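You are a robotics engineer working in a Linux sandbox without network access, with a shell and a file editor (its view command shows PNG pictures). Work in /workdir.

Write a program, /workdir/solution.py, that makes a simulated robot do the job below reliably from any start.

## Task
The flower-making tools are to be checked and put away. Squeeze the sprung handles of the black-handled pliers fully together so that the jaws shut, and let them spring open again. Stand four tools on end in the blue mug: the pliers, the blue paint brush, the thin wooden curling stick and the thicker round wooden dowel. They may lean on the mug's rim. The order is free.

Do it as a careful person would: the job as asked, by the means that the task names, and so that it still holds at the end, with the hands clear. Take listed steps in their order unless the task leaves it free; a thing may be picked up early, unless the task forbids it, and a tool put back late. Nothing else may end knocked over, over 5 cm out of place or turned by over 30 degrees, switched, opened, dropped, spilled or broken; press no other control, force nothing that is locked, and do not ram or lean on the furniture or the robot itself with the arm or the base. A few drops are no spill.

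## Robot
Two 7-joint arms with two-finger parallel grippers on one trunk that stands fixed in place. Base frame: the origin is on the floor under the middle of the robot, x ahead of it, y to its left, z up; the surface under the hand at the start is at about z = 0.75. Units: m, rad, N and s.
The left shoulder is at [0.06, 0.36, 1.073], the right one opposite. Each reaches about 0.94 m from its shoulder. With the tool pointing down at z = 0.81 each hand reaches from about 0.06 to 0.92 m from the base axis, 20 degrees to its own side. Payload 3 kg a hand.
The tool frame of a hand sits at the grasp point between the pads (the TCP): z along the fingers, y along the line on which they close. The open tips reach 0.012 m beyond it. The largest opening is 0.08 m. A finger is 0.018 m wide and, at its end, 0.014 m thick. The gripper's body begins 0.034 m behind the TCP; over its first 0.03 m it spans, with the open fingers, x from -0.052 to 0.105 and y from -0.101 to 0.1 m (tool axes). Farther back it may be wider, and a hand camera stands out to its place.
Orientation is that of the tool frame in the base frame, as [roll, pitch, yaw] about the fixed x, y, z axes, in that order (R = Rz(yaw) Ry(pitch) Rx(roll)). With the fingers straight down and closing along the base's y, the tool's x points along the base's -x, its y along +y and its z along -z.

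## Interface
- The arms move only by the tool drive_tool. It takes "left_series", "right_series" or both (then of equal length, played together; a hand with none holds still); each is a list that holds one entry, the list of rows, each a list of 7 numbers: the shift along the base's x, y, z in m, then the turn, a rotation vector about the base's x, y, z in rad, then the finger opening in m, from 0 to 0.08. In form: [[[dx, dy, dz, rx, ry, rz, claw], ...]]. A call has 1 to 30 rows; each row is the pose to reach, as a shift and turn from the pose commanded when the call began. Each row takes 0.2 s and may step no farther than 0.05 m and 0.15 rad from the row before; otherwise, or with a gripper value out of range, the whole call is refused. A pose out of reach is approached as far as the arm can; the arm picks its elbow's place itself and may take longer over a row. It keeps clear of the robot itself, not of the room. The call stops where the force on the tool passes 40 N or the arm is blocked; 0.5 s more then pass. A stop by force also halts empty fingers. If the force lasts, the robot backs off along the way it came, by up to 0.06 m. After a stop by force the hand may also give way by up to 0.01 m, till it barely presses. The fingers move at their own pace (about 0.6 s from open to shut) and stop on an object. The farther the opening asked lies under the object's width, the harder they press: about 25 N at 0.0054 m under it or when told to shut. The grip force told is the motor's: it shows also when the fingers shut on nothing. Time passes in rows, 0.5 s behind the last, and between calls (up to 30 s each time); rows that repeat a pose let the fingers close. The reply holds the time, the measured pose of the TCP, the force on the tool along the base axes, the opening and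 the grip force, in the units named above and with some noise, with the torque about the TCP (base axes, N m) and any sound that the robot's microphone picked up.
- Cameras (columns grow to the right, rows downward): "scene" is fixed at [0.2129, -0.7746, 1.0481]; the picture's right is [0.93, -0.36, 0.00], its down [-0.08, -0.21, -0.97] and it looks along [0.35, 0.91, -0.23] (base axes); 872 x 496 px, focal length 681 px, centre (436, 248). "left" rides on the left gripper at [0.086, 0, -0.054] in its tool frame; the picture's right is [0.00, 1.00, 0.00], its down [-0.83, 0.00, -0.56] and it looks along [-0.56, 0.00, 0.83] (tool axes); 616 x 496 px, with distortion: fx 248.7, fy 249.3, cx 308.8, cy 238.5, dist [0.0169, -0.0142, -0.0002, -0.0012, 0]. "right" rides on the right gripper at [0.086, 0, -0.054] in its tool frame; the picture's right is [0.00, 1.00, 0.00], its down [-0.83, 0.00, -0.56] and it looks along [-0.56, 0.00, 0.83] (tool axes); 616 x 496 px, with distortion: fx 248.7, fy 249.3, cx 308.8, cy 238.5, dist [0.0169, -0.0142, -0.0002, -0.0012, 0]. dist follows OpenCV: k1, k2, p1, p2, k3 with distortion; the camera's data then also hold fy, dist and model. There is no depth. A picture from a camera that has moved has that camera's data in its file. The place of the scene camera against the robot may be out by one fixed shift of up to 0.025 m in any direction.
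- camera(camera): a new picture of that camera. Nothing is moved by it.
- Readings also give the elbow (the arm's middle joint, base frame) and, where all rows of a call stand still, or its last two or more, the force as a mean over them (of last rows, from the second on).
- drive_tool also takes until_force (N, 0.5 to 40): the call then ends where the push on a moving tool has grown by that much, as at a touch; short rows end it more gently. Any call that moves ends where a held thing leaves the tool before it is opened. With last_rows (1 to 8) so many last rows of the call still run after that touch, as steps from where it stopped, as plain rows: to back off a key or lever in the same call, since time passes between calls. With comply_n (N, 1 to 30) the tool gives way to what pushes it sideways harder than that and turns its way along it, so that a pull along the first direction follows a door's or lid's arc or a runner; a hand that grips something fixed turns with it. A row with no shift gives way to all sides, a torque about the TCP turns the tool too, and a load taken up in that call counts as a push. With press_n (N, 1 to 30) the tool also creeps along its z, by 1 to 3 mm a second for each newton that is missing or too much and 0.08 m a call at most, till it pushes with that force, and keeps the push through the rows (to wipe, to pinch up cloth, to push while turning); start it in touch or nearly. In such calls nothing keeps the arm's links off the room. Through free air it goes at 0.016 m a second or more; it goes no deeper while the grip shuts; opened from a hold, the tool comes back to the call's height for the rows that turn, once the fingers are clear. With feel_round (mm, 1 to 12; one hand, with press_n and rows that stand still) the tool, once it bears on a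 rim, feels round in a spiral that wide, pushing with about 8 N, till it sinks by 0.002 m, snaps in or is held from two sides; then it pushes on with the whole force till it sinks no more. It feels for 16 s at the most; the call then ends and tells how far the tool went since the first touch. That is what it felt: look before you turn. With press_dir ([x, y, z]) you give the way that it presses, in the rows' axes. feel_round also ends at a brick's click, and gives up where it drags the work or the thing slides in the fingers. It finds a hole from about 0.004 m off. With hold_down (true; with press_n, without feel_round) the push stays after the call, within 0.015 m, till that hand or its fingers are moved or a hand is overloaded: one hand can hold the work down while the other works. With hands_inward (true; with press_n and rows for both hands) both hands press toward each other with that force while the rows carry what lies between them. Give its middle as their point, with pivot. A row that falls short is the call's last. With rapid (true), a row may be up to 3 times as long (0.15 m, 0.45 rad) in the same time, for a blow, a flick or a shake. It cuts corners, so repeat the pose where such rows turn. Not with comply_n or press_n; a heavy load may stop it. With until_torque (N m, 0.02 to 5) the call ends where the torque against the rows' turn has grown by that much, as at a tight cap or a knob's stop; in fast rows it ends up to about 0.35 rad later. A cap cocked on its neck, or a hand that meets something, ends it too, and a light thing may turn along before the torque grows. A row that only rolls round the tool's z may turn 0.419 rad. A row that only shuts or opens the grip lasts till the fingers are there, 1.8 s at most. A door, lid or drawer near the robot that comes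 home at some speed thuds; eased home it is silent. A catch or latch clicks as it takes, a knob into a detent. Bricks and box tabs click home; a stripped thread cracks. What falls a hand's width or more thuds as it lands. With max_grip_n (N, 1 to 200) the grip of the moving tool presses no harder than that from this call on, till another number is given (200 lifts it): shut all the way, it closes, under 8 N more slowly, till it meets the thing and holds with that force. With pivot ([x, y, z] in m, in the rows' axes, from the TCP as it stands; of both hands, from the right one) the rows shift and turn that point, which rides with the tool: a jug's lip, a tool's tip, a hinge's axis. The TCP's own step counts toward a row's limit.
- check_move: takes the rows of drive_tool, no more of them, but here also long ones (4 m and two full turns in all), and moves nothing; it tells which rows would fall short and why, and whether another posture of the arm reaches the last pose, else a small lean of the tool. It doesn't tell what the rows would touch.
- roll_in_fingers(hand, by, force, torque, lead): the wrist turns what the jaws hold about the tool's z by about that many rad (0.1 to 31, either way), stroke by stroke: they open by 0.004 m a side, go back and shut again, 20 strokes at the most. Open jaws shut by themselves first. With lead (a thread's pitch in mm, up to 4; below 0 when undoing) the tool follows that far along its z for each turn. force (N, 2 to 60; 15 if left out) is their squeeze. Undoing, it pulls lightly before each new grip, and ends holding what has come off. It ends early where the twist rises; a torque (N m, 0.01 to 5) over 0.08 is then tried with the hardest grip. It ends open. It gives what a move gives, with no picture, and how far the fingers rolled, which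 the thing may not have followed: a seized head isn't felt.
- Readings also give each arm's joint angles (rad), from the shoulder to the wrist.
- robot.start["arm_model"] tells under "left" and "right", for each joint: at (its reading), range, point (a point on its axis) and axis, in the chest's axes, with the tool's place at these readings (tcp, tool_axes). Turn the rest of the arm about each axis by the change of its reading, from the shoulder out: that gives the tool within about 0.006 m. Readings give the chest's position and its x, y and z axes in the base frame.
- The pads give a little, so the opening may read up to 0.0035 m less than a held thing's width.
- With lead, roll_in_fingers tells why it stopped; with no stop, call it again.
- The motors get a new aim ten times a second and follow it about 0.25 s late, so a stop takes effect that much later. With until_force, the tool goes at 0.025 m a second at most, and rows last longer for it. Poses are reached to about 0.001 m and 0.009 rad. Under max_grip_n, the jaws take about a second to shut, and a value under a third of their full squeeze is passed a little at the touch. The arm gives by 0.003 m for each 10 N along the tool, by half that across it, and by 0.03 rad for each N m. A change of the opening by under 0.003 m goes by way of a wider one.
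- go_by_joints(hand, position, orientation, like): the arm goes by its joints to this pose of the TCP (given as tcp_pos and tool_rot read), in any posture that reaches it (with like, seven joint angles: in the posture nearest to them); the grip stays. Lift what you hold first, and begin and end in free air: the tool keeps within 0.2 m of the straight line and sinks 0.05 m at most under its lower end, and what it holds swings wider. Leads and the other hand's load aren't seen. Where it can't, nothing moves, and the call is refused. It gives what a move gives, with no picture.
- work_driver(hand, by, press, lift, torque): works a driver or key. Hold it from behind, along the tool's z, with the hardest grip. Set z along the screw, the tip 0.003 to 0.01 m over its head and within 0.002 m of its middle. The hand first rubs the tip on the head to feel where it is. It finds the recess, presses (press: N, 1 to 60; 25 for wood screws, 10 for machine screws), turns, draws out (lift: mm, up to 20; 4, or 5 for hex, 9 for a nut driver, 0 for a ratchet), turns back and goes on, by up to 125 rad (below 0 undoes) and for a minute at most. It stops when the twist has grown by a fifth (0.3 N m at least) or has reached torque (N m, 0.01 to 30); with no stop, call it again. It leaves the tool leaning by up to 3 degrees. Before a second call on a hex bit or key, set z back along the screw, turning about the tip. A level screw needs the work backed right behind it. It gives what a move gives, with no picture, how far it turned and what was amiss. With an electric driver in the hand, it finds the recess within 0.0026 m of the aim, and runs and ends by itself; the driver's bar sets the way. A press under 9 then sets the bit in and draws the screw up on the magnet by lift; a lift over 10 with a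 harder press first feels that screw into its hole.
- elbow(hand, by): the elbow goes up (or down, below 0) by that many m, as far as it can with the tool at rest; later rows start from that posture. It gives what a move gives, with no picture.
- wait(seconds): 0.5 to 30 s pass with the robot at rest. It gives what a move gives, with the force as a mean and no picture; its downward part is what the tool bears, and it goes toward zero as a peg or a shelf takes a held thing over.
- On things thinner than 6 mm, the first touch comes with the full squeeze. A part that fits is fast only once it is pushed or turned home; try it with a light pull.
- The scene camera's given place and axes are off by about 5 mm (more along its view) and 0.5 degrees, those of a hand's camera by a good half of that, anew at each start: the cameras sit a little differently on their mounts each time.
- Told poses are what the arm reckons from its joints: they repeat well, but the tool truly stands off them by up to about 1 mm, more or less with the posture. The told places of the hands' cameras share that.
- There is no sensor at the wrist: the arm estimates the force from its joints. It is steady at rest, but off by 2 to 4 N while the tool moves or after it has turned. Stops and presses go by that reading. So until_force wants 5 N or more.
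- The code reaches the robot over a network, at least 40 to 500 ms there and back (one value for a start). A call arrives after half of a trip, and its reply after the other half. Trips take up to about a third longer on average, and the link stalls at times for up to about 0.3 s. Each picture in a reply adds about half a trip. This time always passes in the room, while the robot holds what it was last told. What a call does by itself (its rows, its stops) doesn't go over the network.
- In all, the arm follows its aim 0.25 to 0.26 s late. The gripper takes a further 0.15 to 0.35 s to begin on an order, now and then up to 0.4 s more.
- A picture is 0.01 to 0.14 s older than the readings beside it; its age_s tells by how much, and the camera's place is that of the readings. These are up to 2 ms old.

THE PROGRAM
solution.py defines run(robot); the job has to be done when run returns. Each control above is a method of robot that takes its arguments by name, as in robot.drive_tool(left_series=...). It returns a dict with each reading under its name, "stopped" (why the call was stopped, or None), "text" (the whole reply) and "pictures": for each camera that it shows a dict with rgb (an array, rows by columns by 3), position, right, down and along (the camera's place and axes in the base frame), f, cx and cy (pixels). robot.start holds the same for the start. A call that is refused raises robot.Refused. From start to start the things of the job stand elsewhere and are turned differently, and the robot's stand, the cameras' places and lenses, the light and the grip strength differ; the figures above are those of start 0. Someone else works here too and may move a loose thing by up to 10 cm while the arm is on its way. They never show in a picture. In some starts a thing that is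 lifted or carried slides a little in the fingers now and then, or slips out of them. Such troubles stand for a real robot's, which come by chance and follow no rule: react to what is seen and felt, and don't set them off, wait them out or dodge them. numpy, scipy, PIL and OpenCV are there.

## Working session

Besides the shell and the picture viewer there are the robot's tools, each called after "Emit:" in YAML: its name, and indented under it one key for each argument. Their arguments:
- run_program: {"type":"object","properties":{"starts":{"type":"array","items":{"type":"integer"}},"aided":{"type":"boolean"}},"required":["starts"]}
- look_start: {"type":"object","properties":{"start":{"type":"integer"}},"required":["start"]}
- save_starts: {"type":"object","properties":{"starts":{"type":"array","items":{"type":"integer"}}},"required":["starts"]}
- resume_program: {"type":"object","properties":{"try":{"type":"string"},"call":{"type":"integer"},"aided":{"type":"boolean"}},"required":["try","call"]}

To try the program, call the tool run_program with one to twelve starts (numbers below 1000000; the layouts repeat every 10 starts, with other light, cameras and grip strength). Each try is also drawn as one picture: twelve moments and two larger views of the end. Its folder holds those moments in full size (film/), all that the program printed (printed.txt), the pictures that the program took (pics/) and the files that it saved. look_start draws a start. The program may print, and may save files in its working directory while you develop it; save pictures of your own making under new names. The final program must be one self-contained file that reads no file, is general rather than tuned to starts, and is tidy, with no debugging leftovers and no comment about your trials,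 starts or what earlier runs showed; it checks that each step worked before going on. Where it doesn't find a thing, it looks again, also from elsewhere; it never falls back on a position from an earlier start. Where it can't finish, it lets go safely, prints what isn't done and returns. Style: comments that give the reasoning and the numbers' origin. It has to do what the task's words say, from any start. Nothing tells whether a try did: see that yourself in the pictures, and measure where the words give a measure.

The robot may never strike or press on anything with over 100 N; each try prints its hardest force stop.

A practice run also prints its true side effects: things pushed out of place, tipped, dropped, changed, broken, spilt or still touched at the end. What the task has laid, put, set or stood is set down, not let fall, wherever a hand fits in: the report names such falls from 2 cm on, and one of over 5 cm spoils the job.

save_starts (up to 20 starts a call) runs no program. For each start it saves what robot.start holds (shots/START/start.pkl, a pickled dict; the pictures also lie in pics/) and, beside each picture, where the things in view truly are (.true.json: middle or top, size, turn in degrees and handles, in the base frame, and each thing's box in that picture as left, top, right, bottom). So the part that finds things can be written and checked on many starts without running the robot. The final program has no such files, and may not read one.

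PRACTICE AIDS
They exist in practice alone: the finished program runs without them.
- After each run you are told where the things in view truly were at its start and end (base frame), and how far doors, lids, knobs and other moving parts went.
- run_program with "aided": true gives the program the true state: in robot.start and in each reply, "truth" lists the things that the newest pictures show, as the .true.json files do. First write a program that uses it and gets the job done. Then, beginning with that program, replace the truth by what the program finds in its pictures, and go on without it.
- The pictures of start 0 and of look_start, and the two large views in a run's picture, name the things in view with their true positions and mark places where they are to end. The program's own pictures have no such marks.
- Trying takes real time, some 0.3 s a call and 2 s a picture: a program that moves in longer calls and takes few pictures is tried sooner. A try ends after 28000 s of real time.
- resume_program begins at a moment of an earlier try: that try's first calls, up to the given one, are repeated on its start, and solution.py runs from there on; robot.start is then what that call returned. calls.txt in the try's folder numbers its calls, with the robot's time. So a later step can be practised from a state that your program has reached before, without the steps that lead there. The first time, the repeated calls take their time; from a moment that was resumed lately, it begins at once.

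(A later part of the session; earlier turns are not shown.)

```bash
cd /workdir && cat src/a_head.py src/b_view.py src/c_tools.py
```

```text
"""Check the pliers and stand the four flower-making tools in the blue mug.

Both hand cameras sweep the table. That gives the places of the tools and the mug, and a map of
heights that the hands keep clear of. Each tool is then gripped near its upper end, measured in
the hand, turned upright and lowered to a free spot of the mug's floor. A tool that no hand can
take straight to the mug is first laid down where one can.

A hand's pose is [x, y, z, yaw, pitch, roll]. With all angles zero the fingers point down and the
camera is on the robot's side; a positive pitch swings the fingers toward the camera's side.
Units are m, rad and N. Sizes and colours of things are measured in rectified camera pictures.
"""
import contextlib
import functools
import itertools
from dataclasses import dataclass, field, replace

import cv2
import numpy as np
from scipy import ndimage
from scipy.spatial.transform import Rotation

DEG = np.pi / 180
TABLE = 0.75                    # as given; the last millimetres are felt for at each grip
SHOULDER = np.array([0.06, 0.36, 1.073])      # the left one
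UP = np.array([0, 0, 1.0, 0, 0, 0])
BREAK = np.full((1, 3), np.nan)       # parts the strokes of an outline

RIM = TABLE + 0.095             # the mug's rim, floor and radii
MUG_FLOOR = TABLE + 0.007
MUG_INNER, MUG_OUTER, MUG_HANDLE = 0.0355, 0.039, 0.077

CELL = 0.002                    # about one pixel of the sweep's pictures
VOXEL = 0.01                    # the grain of the map of obstacles
MAP_LOW, MAP_HIGH = np.array([0.26, -0.9]), np.array([1.06, 0.9])     # all that a hand reaches


class Trouble(Exception):
    """A step did not work; the text tells what was seen or felt."""


def heading(angle):
    """Unit vectors in the table's plane."""
    return np.stack([np.cos(angle), np.sin(angle)], -1)


def wrap(angle):
    return (angle + np.pi) % (2 * np.pi) - np.pi


def ramp(value, zero, one):
    """A soft threshold that runs from 0 at `zero` to 1 at `one`."""
    return np.clip((value - zero) / (one - zero), 0, 1)


def lattice(*axes):
    """All combinations of the axes' values, one to a row."""
    return np.stack(np.meshgrid(*axes, indexing="ij"), -1).reshape(-1, len(axes))


def at_height(xy, z):
    xy = np.asarray(xy)
    return np.concatenate([xy, np.broadcast_to(z, xy.shape[:-1])[..., None]], -1)


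def pick(image, pixels, outside=np.nan):
    """Bilinear samples of an image at any array of (column, row)."""
    flat = np.asarray(pixels, np.float32).reshape(-1, 2)
    block = np.pad(flat, ((0, -len(flat) % 1024), (0, 0))).reshape(-1, 1024, 2)
    values = cv2.remap(image, block, None, cv2.INTER_LINEAR, borderValue=(outside,) * 4)
    values = values.reshape(-1, *image.shape[2:])[:len(flat)]
    return values.reshape(pixels.shape[:-1] + image.shape[2:])


def disc(radius, cell):
    return cv2.getStructuringElement(cv2.MORPH_ELLIPSE, (2 * round(radius / cell) + 1,) * 2)


def climb(score, start, steps, rounds=4):
    """Maximise a vectorised score on ever finer lattices; gives the best point and its score."""
    offsets = lattice(*[np.arange(-2, 3) * step for step in steps])
    for level in range(rounds):
        trials = start + offsets / 2 ** level
        scores = score(trials)
        start = trials[np.argmax(scores)]
    return start, float(scores.max())


def rotation(pose):
    """The tool frame's orientation at a pose, or at rows of poses."""
    return Rotation.from_euler("ZXY", pose[..., [3, 5, 4]] + [0, 0, np.pi])


def placed(pose, points):
    """Points of the tool frame in the base frame."""
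    return pose[:3] + np.asarray(points) @ rotation(pose).as_matrix().T


# ---------------------------------------------------------------------------------- pictures

class View:
    """A hand camera's picture, with its colours taken relative to the table's.

    The three channels are log green ("light"), log red/green ("red") and log blue/green ("blue").
    With the table's own values taken off, exposure and colour cast drop out.
    """

    def __init__(self, picture, pose, gap, mount_error):
        self.picture, self.pose, self.gap = picture, pose.copy(), gap
        self.axes = np.column_stack([picture[name] for name in ("right", "down", "along")])
        self.origin = picture["position"] + self.axes @ mount_error
        self.smooth = cv2.GaussianBlur(picture["rgb"].astype(np.float32), (0, 0), 0.6)
        red, green, blue = cv2.split(np.log(self.smooth + 4))
        self.colours = cv2.merge([green, red - green, blue - green])
        hand = self.own_hand()
        yellow = (green - blue > 0.3) & (red > green - 0.05) & (green > np.log(60)) & ~hand
        self.colours -= np.median(self.colours[yellow if yellow.any() else ~hand], axis=0)
        self.scenery = np.where(hand[..., None], np.nan, self.colours).astype(np.float32)

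    def project(self, points):
        """Pixels of base-frame points; those behind or far beside the lens land off the picture."""
        local = (points - self.origin) @ self.axes
        depth = np.maximum(local[..., 2], 1e-3)
        x, y = local[..., 0] / depth, local[..., 1] / depth
        k1, k2, p1, p2, k3 = self.picture["dist"]
        xc, yc = np.clip(x, -2, 2), np.clip(y, -2, 2)
        r2 = np.minimum(xc * xc + yc * yc, 3.5)       # farther out the polynomial folds back
        radial = 1 + r2 * (k1 + r2 * (k2 + r2 * k3))
        u = x * radial + 2 * p1 * xc * yc + p2 * (r2 + 2 * xc * xc)
        v = y * radial + 2 * p2 * xc * yc + p1 * (r2 + 2 * yc * yc)
        return np.stack([self.picture["cx"] + self.picture["f"] * u,
                         self.picture["cy"] + self.picture["fy"] * v], -1)

    def own_hand(self):
        """Mask of the two fingers (pad and shank) and the gripper's body."""
        half = self.gap / 2
        boxes = [((-0.022, 0.022), (-0.11, -0.05, 0, 0.05, 0.11), (-0.05, -0.035))]
        for side in (-1, 1):
            boxes.append(((-0.010, 0.010), side * (half + np.r_[-0.001, 0.016]), (-0.010, 0.013)))
            boxes.append(((-0.012, 0.012), side * (half + np.r_[0.005, 0.028]), (-0.036, -0.008)))
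        mask = np.zeros(self.picture["rgb"].shape[:2], np.uint8)
        for box in boxes:
            corners = self.project(placed(self.pose, lattice(*box))).astype(np.int32)
            cv2.fillConvexPoly(mask, cv2.convexHull(corners), 1)
        return cv2.dilate(mask, np.ones((5, 5), np.uint8)) > 0

    def sample(self, points):
        """Colours seen toward base-frame points; NaN where the hand or the frame hides them."""
        return pick(self.scenery, self.project(points))

    def edges(self):
        """Products of the colour slopes (xx, xy, yy), scaled to a trace of 1 on any clear edge."""
        red, green, blue = cv2.split(self.smooth)
        mixed = cv2.merge([green, 3 * (red - green), 2 * (green - blue)])    # hues vary the less
        dx, dy = (cv2.Sobel(mixed, -1, *order, scale=1 / 8) for order in ((1, 0), (0, 1)))
        tensor = cv2.GaussianBlur(np.stack([dx * dx, dx * dy, dy * dy], -1).sum(2), (0, 0), 1.0)
        trace = tensor[..., 0] + tensor[..., 2]
        grain = 1 + 2 * np.median(trace)
        return tensor / (cv2.dilate(trace, np.ones((5, 5), np.uint8)) + grain)[..., None]

    def outline_score(self, outlines):
        """Pixels of each outline that follow an edge, less a charge for those that don't.

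        Outlines are runs of base-frame points; a NaN point parts one stroke from the next.
        """
        pixels = np.nan_to_num(self.project(outlines), nan=-1e4).astype(np.float32)
        u, v = np.moveaxis(np.diff(pixels, axis=-2), -1, 0)
        middles = (pixels[..., 1:, :] + pixels[..., :-1, :]) / 2
        xx, xy, yy = np.moveaxis(pick(self.edges, middles), -1, 0)
        length = np.hypot(u, v) + 1e-3
        lengthwise = (xx * u * u + 2 * xy * u * v + yy * v * v) / length ** 2
        return np.nansum(length * (np.clip(xx + yy - 4 * lengthwise, 0, 1) - 0.3), -1)


def find_mount_error(pictures):
    """How far a hand camera sits from its told place, in its own axes, from its wide-open pads.

    The brightest value of each pixel over several pictures leaves only the black pads dark. The
    corner of each pad's top and inner edge then shows where the camera is: a camera in its told
    place has these corners at x = -0.04 and 0.04, y = 0.031, z = 0.1056.
    """
    def edge(profile):
        level = (np.median(profile[:6]) + np.median(profile[-8:])) / 2
        i = max(1, np.argmax(profile > level))
        return i - (profile[i] - level) / max(profile[i] - profile[i - 1], 1e-3)

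    first = pictures[0]
    lens = np.array([[first["f"], 0, first["cx"]], [0, first["fy"], first["cy"]], [0, 0, 1]])
    bright = np.max([cv2.GaussianBlur(p["rgb"].max(2).astype(np.float32), (0, 0), 0.8)
                     for p in pictures], 0)
    coarse = cv2.blur(bright, (31, 51))               # a pad's size in the picture
    corners = []
    for side in (-1, 1):
        u, v, _ = (lens @ [side * 0.475, 0.41, 1]).astype(int)       # toward the pad's middle
        du, dv = cv2.minMaxLoc(coarse[v - 35:v + 35, u - 40:u + 40])[2]
        u, v = u + du - 40, v + dv - 35
        inward = u - 8 * side
        corners.append([u - side * edge(bright[v - 25:v + 5, u:u - 45 * side:-side].min(0)),
                        v - edge(bright[v:v - 55:-1, inward - 3:inward + 4].mean(1))])
    rays = cv2.undistortPoints(np.array(corners, float)[:, None], lens,
                               np.array(first["dist"], float))[:, 0]
    seen = np.r_[rays.mean(0), 1] * 0.08 / (rays[1, 0] - rays[0, 0])
    error = np.array([0, 0.031, 0.1056]) - seen
    credible = np.all(np.abs(error) < [0.012, 0.012, 0.025])     # four times the stated scatter
    return error if credible else np.zeros(3)


class Grid:
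    """Square cells over a part of the table; rows run along x and columns along y."""

    def __init__(self, low, high, cell):
        self.low, self.cell = np.asarray(low), cell
        self.xy = np.stack(np.meshgrid(*[np.arange(a, b, cell) for a, b in zip(low, high)],
                                       indexing="ij"), -1)

    def read(self, image, xy, outside=0.0):
        return pick(image, ((xy - self.low) / self.cell)[..., ::-1], outside)


def woody(colours):
    """True for the table and bare wood, lit or shaded."""
    light, red, blue = np.moveaxis(colours, -1, 0)
    return (light > -0.9) & (np.abs(red) < 0.11) & (np.abs(blue) < 0.27)


def blueness(colours):
    """Blue minus red is 0 on the table, 0.5 on grey and 0.9 or more on the mug's glaze."""
    return ramp(colours[..., 2] - colours[..., 1], 0.6, 0.95)


def greyness(colours):
    return ramp(np.abs(colours[..., 2] - colours[..., 1] - 0.5), 0.25, 0.12)


class TableTop:
    """What lies flat on the table, seen from straight above and pieced together from views."""

    def __init__(self, views, grid):
        self.grid = grid
        total = np.zeros(grid.xy.shape[:2] + (3,), np.float32)
        weight = np.zeros(grid.xy.shape[:2], np.float32)
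        points = at_height(grid.xy, TABLE + 0.004)        # the height of a lying tool's axis
        for view in views:
            colours = view.sample(points)
            # Patches wider than any tool are other things, or tall ones that hide the table.
            wide = cv2.morphologyEx((~woody(colours)).astype(np.uint8), cv2.MORPH_OPEN,
                                    disc(0.015, grid.cell))
            usable = (cv2.dilate(wide, disc(0.003, grid.cell)) == 0) & np.isfinite(colours[..., 0])
            share = usable / np.sum((points - view.origin) ** 2, -1) ** 4      # near is sharp
            total += np.nan_to_num(colours) * share[..., None]
            weight += share
        colours = total / np.where(weight > 0, weight, np.nan)[..., None]
        light, red, blue = np.moveaxis(np.nan_to_num(colours), -1, 0)
        self.bare = ndimage.binary_erosion(woody(colours)).astype(np.float32)
        # In the "tan" mix of the two hues shadows cancel, and the rods' wood stands out from the
        # table's. Blurring each cue by a quarter of its thing's width puts a peak on the middle.
        cues = {"tan": (self.bare * (blue + 2.5 * red) / 0.08, 0.0013),
                "blue": (ramp(blue - red, 0.3, 1.5) * ramp(blue, 0.3, 0.6), 0.0015),
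                "black": (ramp(light, -0.3, -1.3) * ramp(blue, 0, 0.2), 0.002),
                "steel": (ramp(blue, 0.05, 0.3), 0.003)}
        self.cues = {name: cv2.GaussianBlur(cue, (0, 0), blur / grid.cell)
                     for name, (cue, blur) in cues.items()}


# ------------------------------------------------------------------------ the tools, lying flat

@dataclass(frozen=True)
class Grip:
    at: float               # where along the tool
    opening: float          # of the fingers on the way down
    gaps: tuple             # the range that the fingers read when they hold it there


@dataclass(frozen=True, eq=False)
class Tool:
    """A kind of tool. Its own x runs from its middle to its foot, the end that goes down."""
    name: str
    length: float
    width: float
    grips: tuple            # the first is the usual one
    marks: tuple            # (cue, points, reach of the flanks, weight): the lines that it shows
    enough: float           # the score of these marks lies well over this, and clutter's under it


def line(start, end, count):
    return np.column_stack([np.linspace(start, end, count), np.zeros(count)])


# The middle lines of the pliers' handles when they are sprung open.
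HANDLES = np.array([(x, side * y) for side in (-1, 1) for x, y in zip(
    np.linspace(-0.0595, -0.0115, 6), (0.025, 0.0265, 0.026, 0.023, 0.019, 0.013))])

# A negative weight marks where the line must have ended: longer things are not the tool.
PLIERS = Tool("pliers", 0.127, 0.062,
              (Grip(-0.044, 0.08, (0.036, 0.052)), Grip(0.018, 0.036, (0.008, 0.024))),
              (("black", HANDLES, 0.012, 0.8), ("steel", line(0.004, 0.026, 4), 0.018, 0.2)),
              0.52)
BRUSH = Tool("paint brush", 0.145, 0.008,                 # it stands with its bristles up
             tuple(Grip(at, 0.024, (0.003, 0.011)) for at in (-0.038, 0, 0.035)),
             (("blue", line(-0.037, 0.069, 14), 0.011, 0.8),
              ("steel", line(-0.058, -0.046, 3), 0.008, 0.2),
              ("blue", np.r_[line(-0.056, -0.046, 2), line(0.078, 0.088, 2)], 0.011, -0.5)), 0.4)
ROD = Tool("wooden stick or dowel", 0.167, 0.01,          # alike but for 3 mm of thickness
           tuple(Grip(at, 0.024, (0.003, 0.012)) for at in (-0.047, -0.062, -0.025, 0)),
           (("tan", line(-0.08, 0.08, 21), 0.008, 1.0),
            ("tan", np.r_[line(-0.098, -0.088, 2), line(0.088, 0.098, 2)], 0.008, -0.3)), 0.53)
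# The short and wide go in first: the hand then stays above them when it brings the long ones.
TOOLS = [PLIERS, BRUSH, ROD, ROD]


def on_table(place, points):
    """Where a lying tool's own points are; `place` is its middle and heading, or rows of them."""
    place = np.asarray(place)[..., None, :]
    return (place[..., :2] + points[:, :1] * heading(place[..., 2])
            + points[:, 1:] * heading(place[..., 2] + np.pi / 2))


def mark_score(table, marks, places):
    """How much each mark stands out from both its flanks, as a weighted mean from about 0 to 1."""
    def read(image, points, aside):
        return table.grid.read(image, on_table(places, points + [0, aside]))

    score = 0
    for cue, points, flank, weight in marks:
        left, middle, right = (read(table.cues[cue], points, y) for y in (-flank, 0, flank))
        ridge = np.tanh(1.5 * (middle - np.maximum(left, right)))
        score += weight * (ridge if weight > 0 else np.maximum(ridge, 0)).mean(-1)
    # Most of a tool has table on both sides; the fringe of an edge or another thing has not.
    _, points, flank, _ = marks[0]
    alone = (read(table.bare, points, -flank) * read(table.bare, points, flank)).mean(-1)
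    return score * ramp(alone, 0.2, 0.55)


def find_lying(table, tool, most=1):
    """Up to `most` (place, score) of such tools on the table, the best first."""
    grid, cue = table.grid, table.cues[tool.marks[0][0]]
    stride = max(1, round(0.004 / grid.cell))             # half a tool's thickness
    thin = cv2.morphologyEx(cue, cv2.MORPH_TOPHAT, disc(0.013, grid.cell))
    cells = grid.xy[::stride, ::stride][thin[::stride, ::stride] > 0.45].astype(np.float32)
    if not len(cells):
        return []
    angles = np.arange(0, 360, 3) * DEG
    scores = np.array([mark_score(table, tool.marks, at_height(cells, angle)) for angle in angles])
    starts, scores = at_height(cells, angles[scores.argmax(0)]), scores.max(0)
    finds = []
    for _ in range(most + 2):
        start = starts[scores.argmax()]
        place, score = max((climb(lambda places: mark_score(table, tool.marks, places),
                                  start + [0, 0, turn], (0.003, 0.003, 2 * DEG))
                            for turn in (0, np.pi)), key=lambda find: find[1])
        if score > tool.enough and all(away_from(tool, other, place[:2]) > 0.006
                                       for other, _ in finds):
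            finds.append((place, score))
        scores[away_from(tool, start, cells) < 0.008] = -1
    return sorted(finds, key=lambda find: -find[1])[:most]


def away_from(tool, place, xy):
    """Distance of points from a lying tool's middle line."""
    offset = xy - place[:2]
    along = np.clip(offset @ heading(place[2]), -tool.length / 2, tool.length / 2)
    return np.linalg.norm(offset - along[..., None] * heading(place[2]), axis=-1)
```

```bash
cd /workdir && cat src/d_mug.py src/e_hold.py
```

```text
# ------------------------------------------------------------------------ the mug and obstacles

def seen_mean(values, axis=-1):
    """The mean of what isn't hidden, or 0."""
    return np.nansum(values, axis) / np.maximum(np.isfinite(values).sum(axis), 1)


def mug_likeness(views, centres):
    """From 0 to 1: a grey opening at the rim's height over a blue wall that faces the camera."""
    looks = []
    for view in views:
        toward = view.origin[:2] - centres
        facing = np.arctan2(toward[:, 1], toward[:, 0])[:, None]
        angles, heights = lattice(np.linspace(-0.9, 0.9, 4), RIM - np.r_[0.012, 0.04]).T
        wall = at_height(centres[:, None] + MUG_OUTER * heading(facing + angles), heights)
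        opening = at_height(centres[:, None] + 0.029 * heading(np.arange(12) * 30 * DEG), RIM)
        wall, opening = view.sample(wall), view.sample(opening)
        shown = np.minimum(np.isfinite(wall).mean((1, 2)), np.isfinite(opening).mean((1, 2))) > 0.45
        # From within 20 degrees of straight above, the glossy wall only mirrors the table.
        shown &= np.linalg.norm(toward, axis=1) - MUG_OUTER > 0.36 * (view.origin[2] - RIM)
        looks.append(np.where(shown, seen_mean(blueness(wall)) * seen_mean(greyness(opening)),
                              np.nan))
    looks = np.array(looks)
    return np.nansum(looks, 0) / np.maximum(np.isfinite(looks).sum(0), min(len(views), 2))


def fit_mug(views, centre, within):
    """The mug's axis from its outline: the rim's two edges, the wall's sides and its foot."""
    def outline(view):
        toward = view.origin[:2] - centre
        facing = np.arctan2(toward[1], toward[0])
        side = np.arccos(min(1, MUG_OUTER / np.linalg.norm(toward)))
        ring, down = np.linspace(0, 2 * np.pi, 61), np.linspace(RIM, TABLE + 0.002, 16)
        strokes = [(MUG_OUTER - 0.0005, ring, RIM - 0.001), (MUG_INNER, ring, RIM - 0.001)]
        if side > 0.5:
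            strokes.append((MUG_OUTER, facing + side * np.clip(np.arange(-24, 25) / 9, -1, 1),
                            np.r_[down, np.full(17, down[-1]), down[::-1]]))
        return np.vstack([np.r_[at_height(radius * heading(angles), heights), BREAK]
                          for radius, angles, heights in strokes])

    outlines = [outline(view) for view in views]

    def score(centres):
        return sum(view.outline_score(at_height(centres, 0)[:, None] + points)
                   for view, points in zip(views, outlines))

    centres = Grid(centre - within, centre + within, 0.001).xy.reshape(-1, 2)
    return climb(score, centres[np.argmax(score(centres))], (0.0004, 0.0004), 1)


def find_mug(views, low, high):
    """The mug's axis and its handle's heading within a rectangle, or None."""
    centres = Grid(low, high, 0.006).xy.reshape(-1, 2)
    centres = centres[np.linalg.norm(np.abs(centres) - SHOULDER[:2], axis=1) < 0.92]     # in reach
    likeness = mug_likeness(views, centres)
    if likeness.max() < 0.38:             # four tools hide up to half of the opening and wall
        return None
    centre = centres[likeness.argmax()]
    centre = centres[(likeness > 0.9 * likeness.max())
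                     & (np.linalg.norm(centres - centre, axis=1) < 0.02)].mean(0)
    views = sorted(views, key=lambda view: np.linalg.norm(view.origin[:2] - centre))[:5]
    centre, _ = fit_mug(views, centre, 0.02)
    angles = np.arange(36) * 10 * DEG
    loop = [at_height(centre + radius * heading(angles), TABLE + z)
            for radius, z in ((0.055, 0.08), (0.066, 0.072), (0.071, 0.055))]
    blue = seen_mean(np.array([blueness(view.sample(p)) for view in views for p in loop]), 0)
    return np.r_[centre, angles[blue.argmax()]]


def height_map(rows, front):
    """Heights over the table in VOXEL cells, by stereo along rows of views, behind its `front`.

    Laid onto the table's plane, two views that are a step `base` apart at a height H differ by a
    shift d along y wherever something is H d / (base + d) high.
    """
    grid = Grid([front + 0.015, MAP_LOW[1] - 0.4], MAP_HIGH + 0.3, CELL)    # tops show farther out
    matcher = cv2.StereoSGBM_create(-4, 64, 5, P1=400, P2=2400, disp12MaxDiff=1,
                                    uniquenessRatio=12, speckleWindowSize=60, speckleRange=1)
    shape = np.r_[np.round((MAP_HIGH - MAP_LOW) / VOXEL).astype(int), 24]
    corner = np.r_[MAP_LOW, TABLE]
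    votes, hits = np.zeros(shape), np.zeros(shape, bool)
    for views in rows:
        flat = [view.sample(at_height(grid.xy, TABLE)) for view in views]
        images = [np.clip(128 + np.nan_to_num(f) * [50, 100, 70], 0, 255).astype(np.uint8)
                  for f in flat]
        for i in range(len(views) - 1):
            eye, base = views[i].origin, views[i + 1].origin[1] - views[i].origin[1]
            shift = np.maximum(matcher.compute(images[i], images[i + 1]), 0) / 16 * CELL
            shown = [ndimage.binary_erosion(np.isfinite(f[..., 0]), iterations=5)
                     for f in flat[i:i + 2]]
            partner = grid.xy - shift[..., None] * [0, 1]
            good = shown[0] & (grid.read(shown[1].astype(np.float32), partner) > 0.99)
            ground = at_height(grid.xy[good], TABLE)
            points = ground + (eye - ground) * (shift / (base + shift))[good][:, None]
            filled = np.histogramdd(points, shape, list(zip(corner, corner + shape * VOXEL)))[0] > 5
            votes += ndimage.maximum_filter(filled, 3)
            hits |= filled
    solid = hits & (votes >= 2)                       # false matches rarely agree between pairs
    solid[..., :2] = False                            # the first two layers hold the table's noise
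    top = (solid * np.arange(1, shape[2] + 1)).max(2)
    layers = ndimage.maximum_filter(solid, (5, 5, 1)).sum(2)
    return np.where(4 * layers >= top, top * VOXEL, 0)      # nor do they reach down to the table


class Room:
    """What the hands have to keep clear of."""

    def __init__(self, rows, table, mug, lying):
        self.table, self.mug = table, mug
        self.tallest = 0                # how far the tools in the mug may stand over its rim
        self.front = table.grid.xy[np.argmax(table.bare.mean(1) > 0.5), 0, 0]
        cells = Grid(MAP_LOW + VOXEL / 2, MAP_HIGH, VOXEL).xy
        heights = height_map(rows, self.front)
        # The mug is kept as a shape of its own, since it may be moved.
        heights[self.from_mug(at_height(cells, RIM - 0.04)) < 0.035] = 0
        # A tool that lies along the row of views matches itself at any shift.
        for tool, place in lying:
            heights[(away_from(tool, place, cells) < tool.width / 2 + 0.02) & (heights < 0.07)] = 0
        # Stereo misses things' far sides, so their heights spread over table that was never seen.
        hidden = table.grid.read(table.bare, cells) < 0.5
        spread = cv2.dilate(heights, disc(0.03, VOXEL))
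        heights = np.maximum(heights, 0.7 * spread * hidden)
        air = (np.arange(40) + 0.5) * VOXEL > heights[..., None]
        self.distances = (ndimage.distance_transform_edt(air) - 0.5) * VOXEL

    def from_mug(self, points):
        over = points[..., 2] - RIM
        handle = self.mug[:2] + (MUG_HANDLE - 0.018) * heading(self.mug[2])
        axis, loop = (np.linalg.norm(points[..., :2] - xy, axis=-1) for xy in (self.mug[:2], handle))
        return np.minimum(np.hypot(*np.maximum([axis - MUG_OUTER, over], 0)),
                          np.hypot(*np.maximum([loop - 0.018, over + 0.01], 0)))

    def add_to_mug(self, tool):
        self.tallest = max(self.tallest, MUG_FLOOR + tool.length - RIM)

    def from_contents(self, points):
        """A rod that stands slantwise across the mug leans out 0.03 past its rim."""
        over, axis = points[..., 2] - RIM, np.linalg.norm(points[..., :2] - self.mug[:2], axis=-1)
        beside = axis - MUG_INNER - 0.03 * ramp(np.minimum(over, self.tallest), 0, 0.045)
        return np.hypot(*np.maximum([beside, over - self.tallest], 0))

    def from_things(self, points):
        index = (points - np.r_[MAP_LOW, TABLE]) / VOXEL - 0.5
        return ndimage.map_coordinates(self.distances, np.moveaxis(index, -1, 0), order=1,
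                                       mode="nearest")


class Opening:
    """What a view from straight above shows inside the mug's rim."""

    def __init__(self, view, mug):
        self.grid = Grid([-0.04] * 2, [0.04] * 2, 0.001)
        radius = np.linalg.norm(self.grid.xy, axis=-1)
        self.lip = (radius > 0.032) & (radius < 0.037)    # farther down the wall mirrors the table
        colours = np.nan_to_num(view.sample(at_height(mug[:2] + self.grid.xy, RIM)))
        light, red, blue = np.moveaxis(colours - np.median(colours[self.lip], 0), -1, 0)
        self.masks = {PLIERS: self.lip & (light < -1.2),              # the floor may be as dark
                      BRUSH: (radius < 0.034) & (blue - red > 0.3),
                      ROD: (radius < 0.037) & (blue - red < -0.3) & (light > -0.6)}

    def area(self, tool):
        """Square millimetres in the colour of that kind of tool."""
        return np.sum(self.masks[tool] & self.lip if tool is ROD else self.masks[tool])

    def free_spots(self):
        """Offsets from the mug's axis, the one in the emptiest sector first."""
        def crossed(mask):
            spokes = ways[:, None] * np.arange(0.01, 0.037, 0.002)[:, None]
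            return np.minimum(self.grid.read(mask.astype(np.float32), spokes).sum(1) / 2, 1)

        ways = heading(np.arange(72) * 5 * DEG)
        # Between the pliers' handles the way down leads onto their joint.
        pliers = ndimage.grey_closing(crossed(self.masks[PLIERS]), 29, mode="wrap")
        crowd = np.maximum(0.5 * pliers, crossed(np.any(list(self.masks.values()), 0)))
        chosen = []
        for way in ways[np.argsort(ndimage.gaussian_filter1d(crowd, 5, mode="wrap"))]:
            if all(way @ other < 0.6 for other in chosen):
                chosen.append(way)
        return [way * MUG_INNER / 2 for way in chosen]

# --------------------------------------------------------------------------- a tool in the hand

PINCH = np.array([-0.006, 0, 0.009])      # where tilted pads that touch the table meet a tool


def stroke(x, y):
    """A smooth line through points given in mm, as (x, y, 0) in m at steps of about 4 mm."""
    xs = np.linspace(x[0], x[-1], int(abs(x[-1] - x[0]) / 4) + 2)
    return np.r_[at_height(np.c_[xs, np.interp(xs, x, y)], 0) / 1000, BREAK]


def round_outline(x, radius):
    """The sides of a turned shape, and the half of each end's edge that faces the camera."""
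    arc = heading(np.linspace(0, np.pi, 6))
    ends = [np.r_[np.c_[np.full(6, x[i]), radius[i] * arc] / 1000, BREAK] for i in (0, -1)]
    return np.vstack([stroke(x, radius), stroke(x, np.negative(radius)), *ends, *ends])


def pliers_outline(bend):
    """Shut pliers; their jaws bend to one side or, turned over, to the other."""
    outer = np.array([[-61, -51, -41, -31, -21, -11, -1, 6, 19, 29, 39, 49, 63],
                      [18.5, 21.5, 22.6, 21.7, 18.7, 14.5, 9.5, 6, 7, 6.7, 5.8, 4.3, 1.9]])
    inner = np.array([[-59, -51, -41, -31, -21, -11, -3], [11.5, 13, 14.2, 13, 9.8, 5.2, 0.5]])
    return np.vstack([stroke(x, side * y + bend * np.maximum(x - 21, 0))
                      for x, y in (outer, inner) for side in (-1, 1)])


OUTLINES = {PLIERS: [pliers_outline(0.1), pliers_outline(-0.1)],
            BRUSH: [round_outline([-72, -62, -38, 20, 72.5], [0.3, 2.8, 3.4, 3.8, 2.1])],
            ROD: [round_outline([-84.5, 84.5], [4.9, 4.9]),           # the dowel, and
                  round_outline([-82.5, 0, 82.5], [2.9, 2.8, 1.9]),   # the stick either way round
                  round_outline([-82.5, 0, 82.5], [1.9, 2.8, 2.9])]}


def in_hand(fit, points):
    """A held tool's own points (their z is toward the camera) in the tool frame.

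    `fit` is where along it the pads are, its angle from the hand's x toward z, and its skew and
    offset toward y; or rows of these.
    """
    at, angle, skew, offset = np.moveaxis(fit[..., None, :], -1, 0)
    run = points[:, 0] - at
    return PINCH + np.stack([run * np.cos(angle) + points[:, 2] * np.sin(angle),
                             points[:, 1] + run * skew + offset,
                             run * np.sin(angle) - points[:, 2] * np.cos(angle)], -1)


@dataclass
class Hold:
    tool: Tool
    grip: Grip
    fit: np.ndarray

    def axis(self):
        """Points from the tool's head to its foot, in the tool frame."""
        return in_hand(self.fit, at_height(line(-0.5, 0.5, 7) * self.tool.length, 0))

    def measure(self, view):
        """Follow the tool's sliding and swinging in the fingers; gives how well it shows."""
        def score(outline, fits):
            change = np.abs(fits - self.fit) @ [1000, 20 if self.tool is PLIERS else 80, 0, 0]        # in doubt, it hasn't moved
            return view.outline_score(placed(view.pose, in_hand(fits, outline))) - change

        skews = np.arange(-5, 6) * 0.02 if self.tool is PLIERS else np.arange(-2, 3) * 0.008
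        fits = lattice(self.fit[0] + np.arange(-5, 3) * 0.005, np.arange(0, 120, 2.5) * DEG,
                       skews, np.arange(-2, 3) * 0.001)
        scores = [functools.partial(score, outline) for outline in OUTLINES[self.tool]]
        self.fit, shown = max((climb(score, start, (0.0015, 0.7 * DEG, 0.004, 0.0003), 2)
                               for score in scores for start in fits[np.argsort(score(fits))[-3:]]),
                              key=lambda found: found[1])
        return shown

    def upright(self, xy, foot_height, yaw, lean):
        """The hand's pose for the tool's foot at a place, its head leaning away from the hand."""
        pose = np.array([0, 0, 0, yaw, self.fit[1] - np.pi / 2 + lean, 0])
        pose[:3] = np.r_[xy, foot_height] - placed(pose, self.axis()[-1])
        return pose
```

```bash
cd /workdir && cat src/f_arm.py src/g_plan.py
```

```text
# -------------------------------------------------------------------------------------- an arm

CAMERA = np.array([0.094, 0, -0.066])      # the middle of its housing, in the tool frame
# Balls (x, y, z, radius) in the tool frame that cover the gripper's body, the block on its back,
# the camera on its stalk, and the wrist's last links.
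HAND = np.array([(0, y, z, 0.031) for y in (-0.074, -0.037, 0, 0.037, 0.074)
                 for z in (-0.06, -0.085)]
                + [(-0.04, 0, -0.06, 0.022), (*CAMERA, 0.024), (0.06, 0, -0.085, 0.015),
                   (-0.045, -0.045, -0.13, 0.03), (0, 0, -0.13, 0.05), (0, 0, -0.17, 0.05),
                   (0, 0, -0.21, 0.06), (0, 0, -0.26, 0.055)])


def stepped(waypoints, step, turn):
    """Poses along the lines through waypoints, at most `step` and `turn` apart."""
    poses = []
    for a, b in zip(waypoints, waypoints[1:]):
        count = int(max(np.linalg.norm((b - a)[:3]) / step, np.linalg.norm((b - a)[3:]) / turn)) + 1
        poses.extend(np.linspace(a, b, count + 1)[1:])
    return np.array(poses)


class Arm:
    def __init__(self, robot, side):
        self.robot, self.side = robot, side
        self.sign = 1 if side == "left" else -1
        self.shoulder = SHOULDER * [1, self.sign, 1]
        self.rest = np.array([0.45, 0.6 * self.sign, 1.08, 0, 0, 0])      # out of the other's way
        self.posture = robot.start[side + "_joint angles"]
        self.pose, self.opening, self.gap, self.hold = np.zeros(6), 0.08, 0.08, None
        self.mount_error = np.zeros(3)
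        self.read(robot.start, 0)

    def read(self, reply, yaw_meant):
        """Take over the readings; the yaw keeps count of how far the wrist is wound."""
        frame = Rotation.from_euler("xyz", reply[self.side + "_tool_rot"])
        yaw, roll, pitch = (frame * Rotation.from_euler("y", -np.pi)).as_euler("ZXY")
        self.pose = np.r_[reply[self.side + "_tcp_pos"], yaw_meant + wrap(yaw - yaw_meant),
                          pitch, roll]
        self.gap = reply[self.side + "_finger_gap"]

    def series(self, poses):
        turns = (rotation(poses) * rotation(self.pose).inv()).as_rotvec()
        rows = np.c_[poses[:, :3] - self.pose[:3], turns, np.full(len(poses), self.opening)]
        return {self.side + "_series": [rows.tolist()]}

    def go(self, *waypoints, step=0.035, feel=False):
        """Move through the waypoints. With `feel`, end at a light touch and tell if one came."""
        poses = stepped([self.pose, *waypoints], step, 0.11)
        options = {"until_force": 6} if feel else {}          # just over the reading's error
        for part in np.split(poses, range(24, len(poses), 24)):      # each turns by less than pi
            reply = self.robot.drive_tool(**self.series(part), **options)
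            self.read(reply, part[-1, 3])
            if self.hold and self.gap < self.hold.grip.gaps[0]:
                self.hold = None
                raise Trouble("it slipped out of the fingers")
            if reply["stopped"]:
                if feel:
                    return True
                raise Trouble(reply["stopped"])
            miss = np.abs(self.pose - part[-1])
            if miss[:3].max() > 0.012 or miss[3:].max() > 0.08:
                raise Trouble(f"the {self.side} hand fell short of its aim")
        return False

    def can_go(self, waypoints):
        """Ask the robot itself, which knows its joints' limits and the other arm."""
        poses = stepped([self.pose, *waypoints], 0.5, 0.6)[:30]
        try:
            return "short" not in self.robot.check_move(**self.series(poses))["text"]
        except self.robot.Refused:
            return False

    def fingers(self, opening):
        self.opening = opening
        self.read(self.robot.drive_tool(**self.series(self.pose[None])), self.pose[3])

    def release(self):
        """Open no wider than it takes, as other things may be near."""
        opening, self.hold = self.hold.grip.opening if self.hold else 1.5 * self.gap + 0.02, None
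        self.fingers(min(0.08, opening))

    def picture(self):
        return self.robot.camera(camera=self.side)["pictures"][self.side]

    def look(self):
        return View(self.picture(), self.pose, self.gap, self.mount_error)

    def go_to_rest(self):
        """Rise and go back by the joints, which also undoes the elbow's drift."""
        if np.abs(self.pose - self.rest).max() < 0.03:
            return
        if self.pose[2] < self.rest[2] - 0.02:
            with contextlib.suppress(Trouble):            # a little short of the height will do
                self.go(self.pose + UP * (self.rest[2] - self.pose[2]))
        try:
            self.read(self.robot.go_by_joints(
                hand=self.side, position=self.rest[:3].tolist(), like=list(self.posture),
                orientation=rotation(self.rest).as_euler("xyz").tolist()), 0)
        except self.robot.Refused:
            self.go(self.rest)

    def bearing(self, xy):
        return np.arctan2(xy[..., 1] - self.shoulder[1], xy[..., 0] - self.shoulder[0])

    def easiest_yaw(self, xy):
        """The yaw at which the last joint is in the middle of its range."""
        return self.bearing(xy) - self.sign * np.pi / 4

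    def wrist(self, poses):
        """The forearm's end: by the arm's model 0.207 behind the TCP and 0.088 off its axis."""
        along = rotation(poses).apply([0, 0, 1])
        flange = poses[:, :3] - 0.207 * along
        back = at_height(-heading(self.bearing(flange)), 0)
        back -= along * np.sum(back * along, 1, keepdims=True)
        return flange + 0.088 * back / np.linalg.norm(back, axis=1, keepdims=True)

    def strain(self, poses):
        """0 at ease and 1 at a limit of the arm's model.

        The wrist stays 0.25 to 0.719 from the shoulder and winds 2.86 either way. It bends back
        by 0.57 at most, and is unsteady when straight. The upper arm spans 0.327, and the forearm
        0.393 at 12 degrees to its own axis.
        """
        wrist = self.wrist(poses)
        reach = np.linalg.norm(wrist - self.shoulder, axis=1)
        wound = np.abs(poses[:, 3] - self.easiest_yaw(wrist))
        hand = np.sum(rotation(poses).apply([0, 0, 1]) * (wrist - self.shoulder), 1) / reach
        forearm = np.minimum(1, (reach ** 2 + 0.393 ** 2 - 0.327 ** 2) / (2 * 0.393 * reach))
        bend = np.arccos(hand) - np.arccos(forearm) - 12 * DEG
        return np.max([0 * reach, (reach - 0.66) / 0.059, (0.38 - reach) / 0.13,
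                       (wound - 2.1) / 0.76, (0.4 - bend) / 0.85], 0)

    def clearances(self, room, poses, opening, mug=True):
        """The least distances of the fingers, and of hand and wrist, from what is on the table."""
        fingers = [(0, side * (opening / 2 + y), z, radius) for side in (-1, 1)
                   for y, z, radius in ((0.007, 0.002, 0.01), (0.015, -0.02, 0.014))]
        balls = np.r_[fingers, HAND]
        centres = poses[:, None, :3] + balls[:, :3] @ rotation(poses).inv().as_matrix()
        centres = np.concatenate([centres, self.wrist(poses)[:, None]], 1)
        radii = np.r_[balls[:, 3], 0.08]
        gaps = room.from_things(centres) - radii
        if mug:         # the room that its tools may take is better avoided, but mostly empty
            gaps = np.min([gaps, room.from_mug(centres) - radii,
                           np.maximum(room.from_contents(centres) - radii, 0.006)], 0)
        return gaps[:, :len(fingers)].min(1), gaps[:, len(fingers):].min(1)

    def cost(self, room, poses, opening, mug=True):
        """How awkward poses are: 0 with reach and room to spare, infinite if impossible.

        The map is too coarse to rule out a place for the fingers, which go down by feel.
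        """
        strain = self.strain(poses)
        fingers, hand = self.clearances(room, poses, opening, mug)
        cost = strain ** 2 + 4 * ramp(hand, 0.035, 0) ** 3 + 5 * ramp(fingers, 0.02, -0.012) ** 2
        return np.where((strain < 1) & (hand > 0.003), cost, np.inf)

    def route(self, room, start, goal, hold=None):
        """Waypoints up, across and down. The lowest clear way is best: a slip then falls least."""
        def drawn_in(pose):             # to the middle of the arm's reach, where it turns freely
            return np.r_[self.shoulder[:2] + 0.56 * heading(self.bearing(pose)), pose[2:]]

        routes = []
        for height, detour in itertools.product(TABLE + np.arange(0.07, 0.4, 0.04), (0, 1)):
            up, over = (pose + UP * max(0, height - pose[2]) for pose in (start, goal))
            across = [up, drawn_in(up), drawn_in(over), over] if detour else [up, over]
            poses = stepped([up, *across], 0.02, 0.12)
            clearance = np.min(self.clearances(room, poses, 0.08))
            if hold:
                tool = poses[:, None, :3] + hold.axis() @ rotation(poses).inv().as_matrix()
                beside = np.min([room.from_things(tool), room.from_mug(tool),
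                                 room.from_contents(tool) + 0.03])
                clearance = min(clearance, beside - 0.01, tool[..., 2].min() - TABLE - 0.015)
            faults = 50 * max(0, 0.035 - clearance) + 2 * max(0, self.strain(poses).max() - 0.85)
            routes.append((faults + height + 0.1 * detour, [*across, goal]))
        waypoints = min(routes, key=lambda route: route[0])[1]
        return [b for a, b in zip([start, *waypoints], waypoints) if b is goal or np.any(a != b)]

    def travel(self, room, goal):
        self.go(*self.route(room, self.pose, goal, self.hold))


# ------------------------------------------------------------------------------------- planning

HOVER = 0.07 * UP       # from here the camera sees a whole tool, and it sharply
OVERVIEW = 0.2 * UP     # and from here wherever it may have been moved to
MOVED = 0.14            # the 0.1 by which someone may move a thing, and a margin
LEAN = 10 * DEG         # so that a tool that is let go sinks to the rim away from the hand


@dataclass
class Grasp:
    arm: Arm
    grip: Grip
    backward: bool      # with the camera over the tool's head instead of its foot
    pitch: float
    roll: float
    stopover: np.ndarray = field(default=None, compare=False)     # if it can't go to the mug yet

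    def poses(self, places):
        """The hand's poses with its fingertips on the table, for rows of a tool's places."""
        xy = places[:, :2] + self.grip.at * heading(places[:, 2])
        easiest = self.arm.easiest_yaw(xy)
        poses = np.zeros((len(places), 6))
        poses[:, 3] = easiest + wrap(places[:, 2] + np.pi * (not self.backward) - easiest)
        poses[:, 4:] = self.pitch, self.roll
        poses[:, :2] = xy - rotation(poses).apply(PINCH)[:, :2]
        corner = np.array([0.009, self.grip.opening / 2 + 0.012, 0.012])       # of a fingertip
        poses[:, 2] = TABLE + np.abs(rotation(poses).as_matrix()[:, 2]) @ corner
        return poses

    def pose(self, place):
        return self.poses(place[None])[0]

    def cost(self, room, places):
        return self.arm.cost(room, self.poses(places), self.grip.opening)

    def hold(self, tool):
        angle = self.pitch + np.pi * self.backward
        return Hold(tool, self.grip, np.array([self.grip.at, angle, 0, 0]))

    def can_stand(self, tool):
        """The fingers must stay over the rim, and the camera, then under the hand, beside it."""
        return (not self.backward and not self.roll and self.pitch > 19 * DEG
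                and tool.length / 2 - self.grip.at > RIM - MUG_FLOOR + 0.018)


def way_in(room, hold, spot, yaw):
    """Poses to look at the mug, over it, with the foot just over the rim, and on the floor."""
    forward = heading(yaw)
    spot = spot - 0.35 * (spot @ forward) * forward       # the slant takes up room that way
    over, entry, floor = (
        hold.upright(room.mug[:2] + spot + ahead * forward, height, yaw, LEAN)
        for ahead, height in ((0.007, RIM + 0.02 + room.tallest),
                              (0.007, RIM + 0.012), (-0.008, MUG_FLOOR)))
    # The camera sees the whole mug only from farther back; a step aside takes the tool out of the
    # way, and keeps it over the table.
    aside = max((heading(yaw + turn) for turn in (-np.pi / 2, np.pi / 2)), key=lambda way: way[0])
    look = np.r_[room.mug[:2] - 0.09 * forward + 0.08 * aside, RIM + 0.14, yaw, -10 * DEG, 0]
    return np.array([look, over, entry, floor])


def mug_yaws(room, arm, hold):
    """The (cost, yaw) at which an arm can stand a held tool in the mug, the best first."""
    options = []
    for turn in np.arange(-120, 121, 15) * DEG:
        yaw = arm.bearing(room.mug) + turn
        poses = way_in(room, hold, np.zeros(2), yaw)
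        cost = arm.cost(room, poses, hold.grip.opening, mug=False).max() + 0.1 * abs(turn)
        cost += ramp(room.from_mug(placed(poses[-1], CAMERA)), 0.04, 0.02)     # mind the handle
        options.append((cost + ramp(poses[0, 0] - room.front, 0.06, -0.02), yaw))
    return sorted(option for option in options if np.isfinite(option[0]))


def stopovers(room, tool, others):
    """Places between the shoulders where the table is bare around a tool."""
    places = lattice(room.front + np.arange(0.1, 0.27, 0.04), np.arange(-0.4, 0.41, 0.04),
                     np.arange(12) * 30 * DEG)
    outline = on_table(places, lattice(np.linspace(-1, 1, 15) * (tool.length / 2 + 0.02),
                                       np.linspace(-1, 1, 7) * (tool.width / 2 + 0.03)))
    free = room.table.grid.read(room.table.bare, outline).mean(1) > 0.97
    free &= room.from_things(at_height(outline, TABLE)).min(1) > 0.01
    free &= room.from_mug(at_height(outline, TABLE)).min(1) > 0.02
    for other, place in others:
        free &= away_from(other, place, outline).min(1) > other.width / 2 + 0.01
    return places[free]


def choose_grasp(room, arms, tool, place, others, tried):
    """The best way to take a lying tool, and its place with the heading toward the foot."""
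    yaws = {}

    def to_mug(grasp):
        key = grasp.arm, grasp.grip, grasp.pitch
        if key not in yaws:
            yaws[key] = mug_yaws(room, grasp.arm, grasp.hold(tool)) + [(np.inf, 0)]
        return yaws[key]

    # Rods can stand on either end. The more the hand is pitched at the grip, the less it has to
    # be at the mug; past 40 degrees its back meets the table.
    ends = [place, place + [0, 0, np.pi]] if tool is ROD else [place]
    best_pitch = (30 if tool is PLIERS else 40) * DEG
    takes = []
    for end, *choice in itertools.product(ends, arms, tool.grips, (False, True),
                                          np.arange(0, 41, 10) * DEG, np.r_[0, -6, 6] * DEG):
        grasp = Grasp(*choice)
        cost = grasp.cost(room, end[None])[0] + 4 * abs(grasp.roll)
        cost += 0.15 * tried.count(grasp) ** 3            # once may be chance, twice hardly
        tips = placed(grasp.pose(end), np.outer([-1, 1], [0, grasp.grip.opening / 2 + 0.007, 0]))
        cost += sum(3 * (away_from(other, at, tips[:, :2]).min() < other.width / 2 + 0.012)
                    for other, at in others)
        if np.isfinite(cost):
            takes.append((cost, grasp, end))

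    plans = [(cost + extra + abs(grasp.pitch - best_pitch) + 0.3 * (grasp.grip != tool.grips[0]),
              grasp, end, way_in(room, grasp.hold(tool), np.zeros(2), yaw))
             for cost, grasp, end in takes if grasp.can_stand(tool)
             for extra, yaw in to_mug(grasp)[:3]]

    # To carry a tool level, a grip near its middle with the fingers straight down is the firmest.
    places = stopovers(room, tool, others)
    level = sorted(((cost + 10 * abs(grasp.grip.at) + 0.5 * grasp.pitch, grasp, end)
                    for cost, grasp, end in takes), key=lambda take: take[0])
    if len(places):
        onward = np.min([grasp.cost(room, places) + to_mug(grasp)[0][0] for grasp in
                         (Grasp(arm, tool.grips[0], False, best_pitch, 0) for arm in arms)], 0)
        for cost, grasp, end in level[:12]:
            travel = np.abs(grasp.poses(places) - grasp.pose(end)) @ [0.5, 0.5, 0, 0.1, 0, 0]
            costs = cost + grasp.cost(room, places) + onward + travel + 1.5      # for a grip more
            stopover = places[costs.argmin()]
            plans.append((costs.min(), replace(grasp, stopover=stopover), end,
                          grasp.pose(stopover) + np.array([HOVER, 0 * HOVER])))

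    for cost, grasp, end, then in sorted(plans, key=lambda plan: plan[0]):
        arm, pose = grasp.arm, grasp.pose(end)
        if np.isfinite(cost) and arm.can_go([
                *arm.route(room, arm.pose, pose + OVERVIEW), pose,
                *arm.route(room, pose, then[0], grasp.hold(tool)), *then[1:]]):
            return grasp, end
    raise Trouble("no hand can take it where it lies")
```

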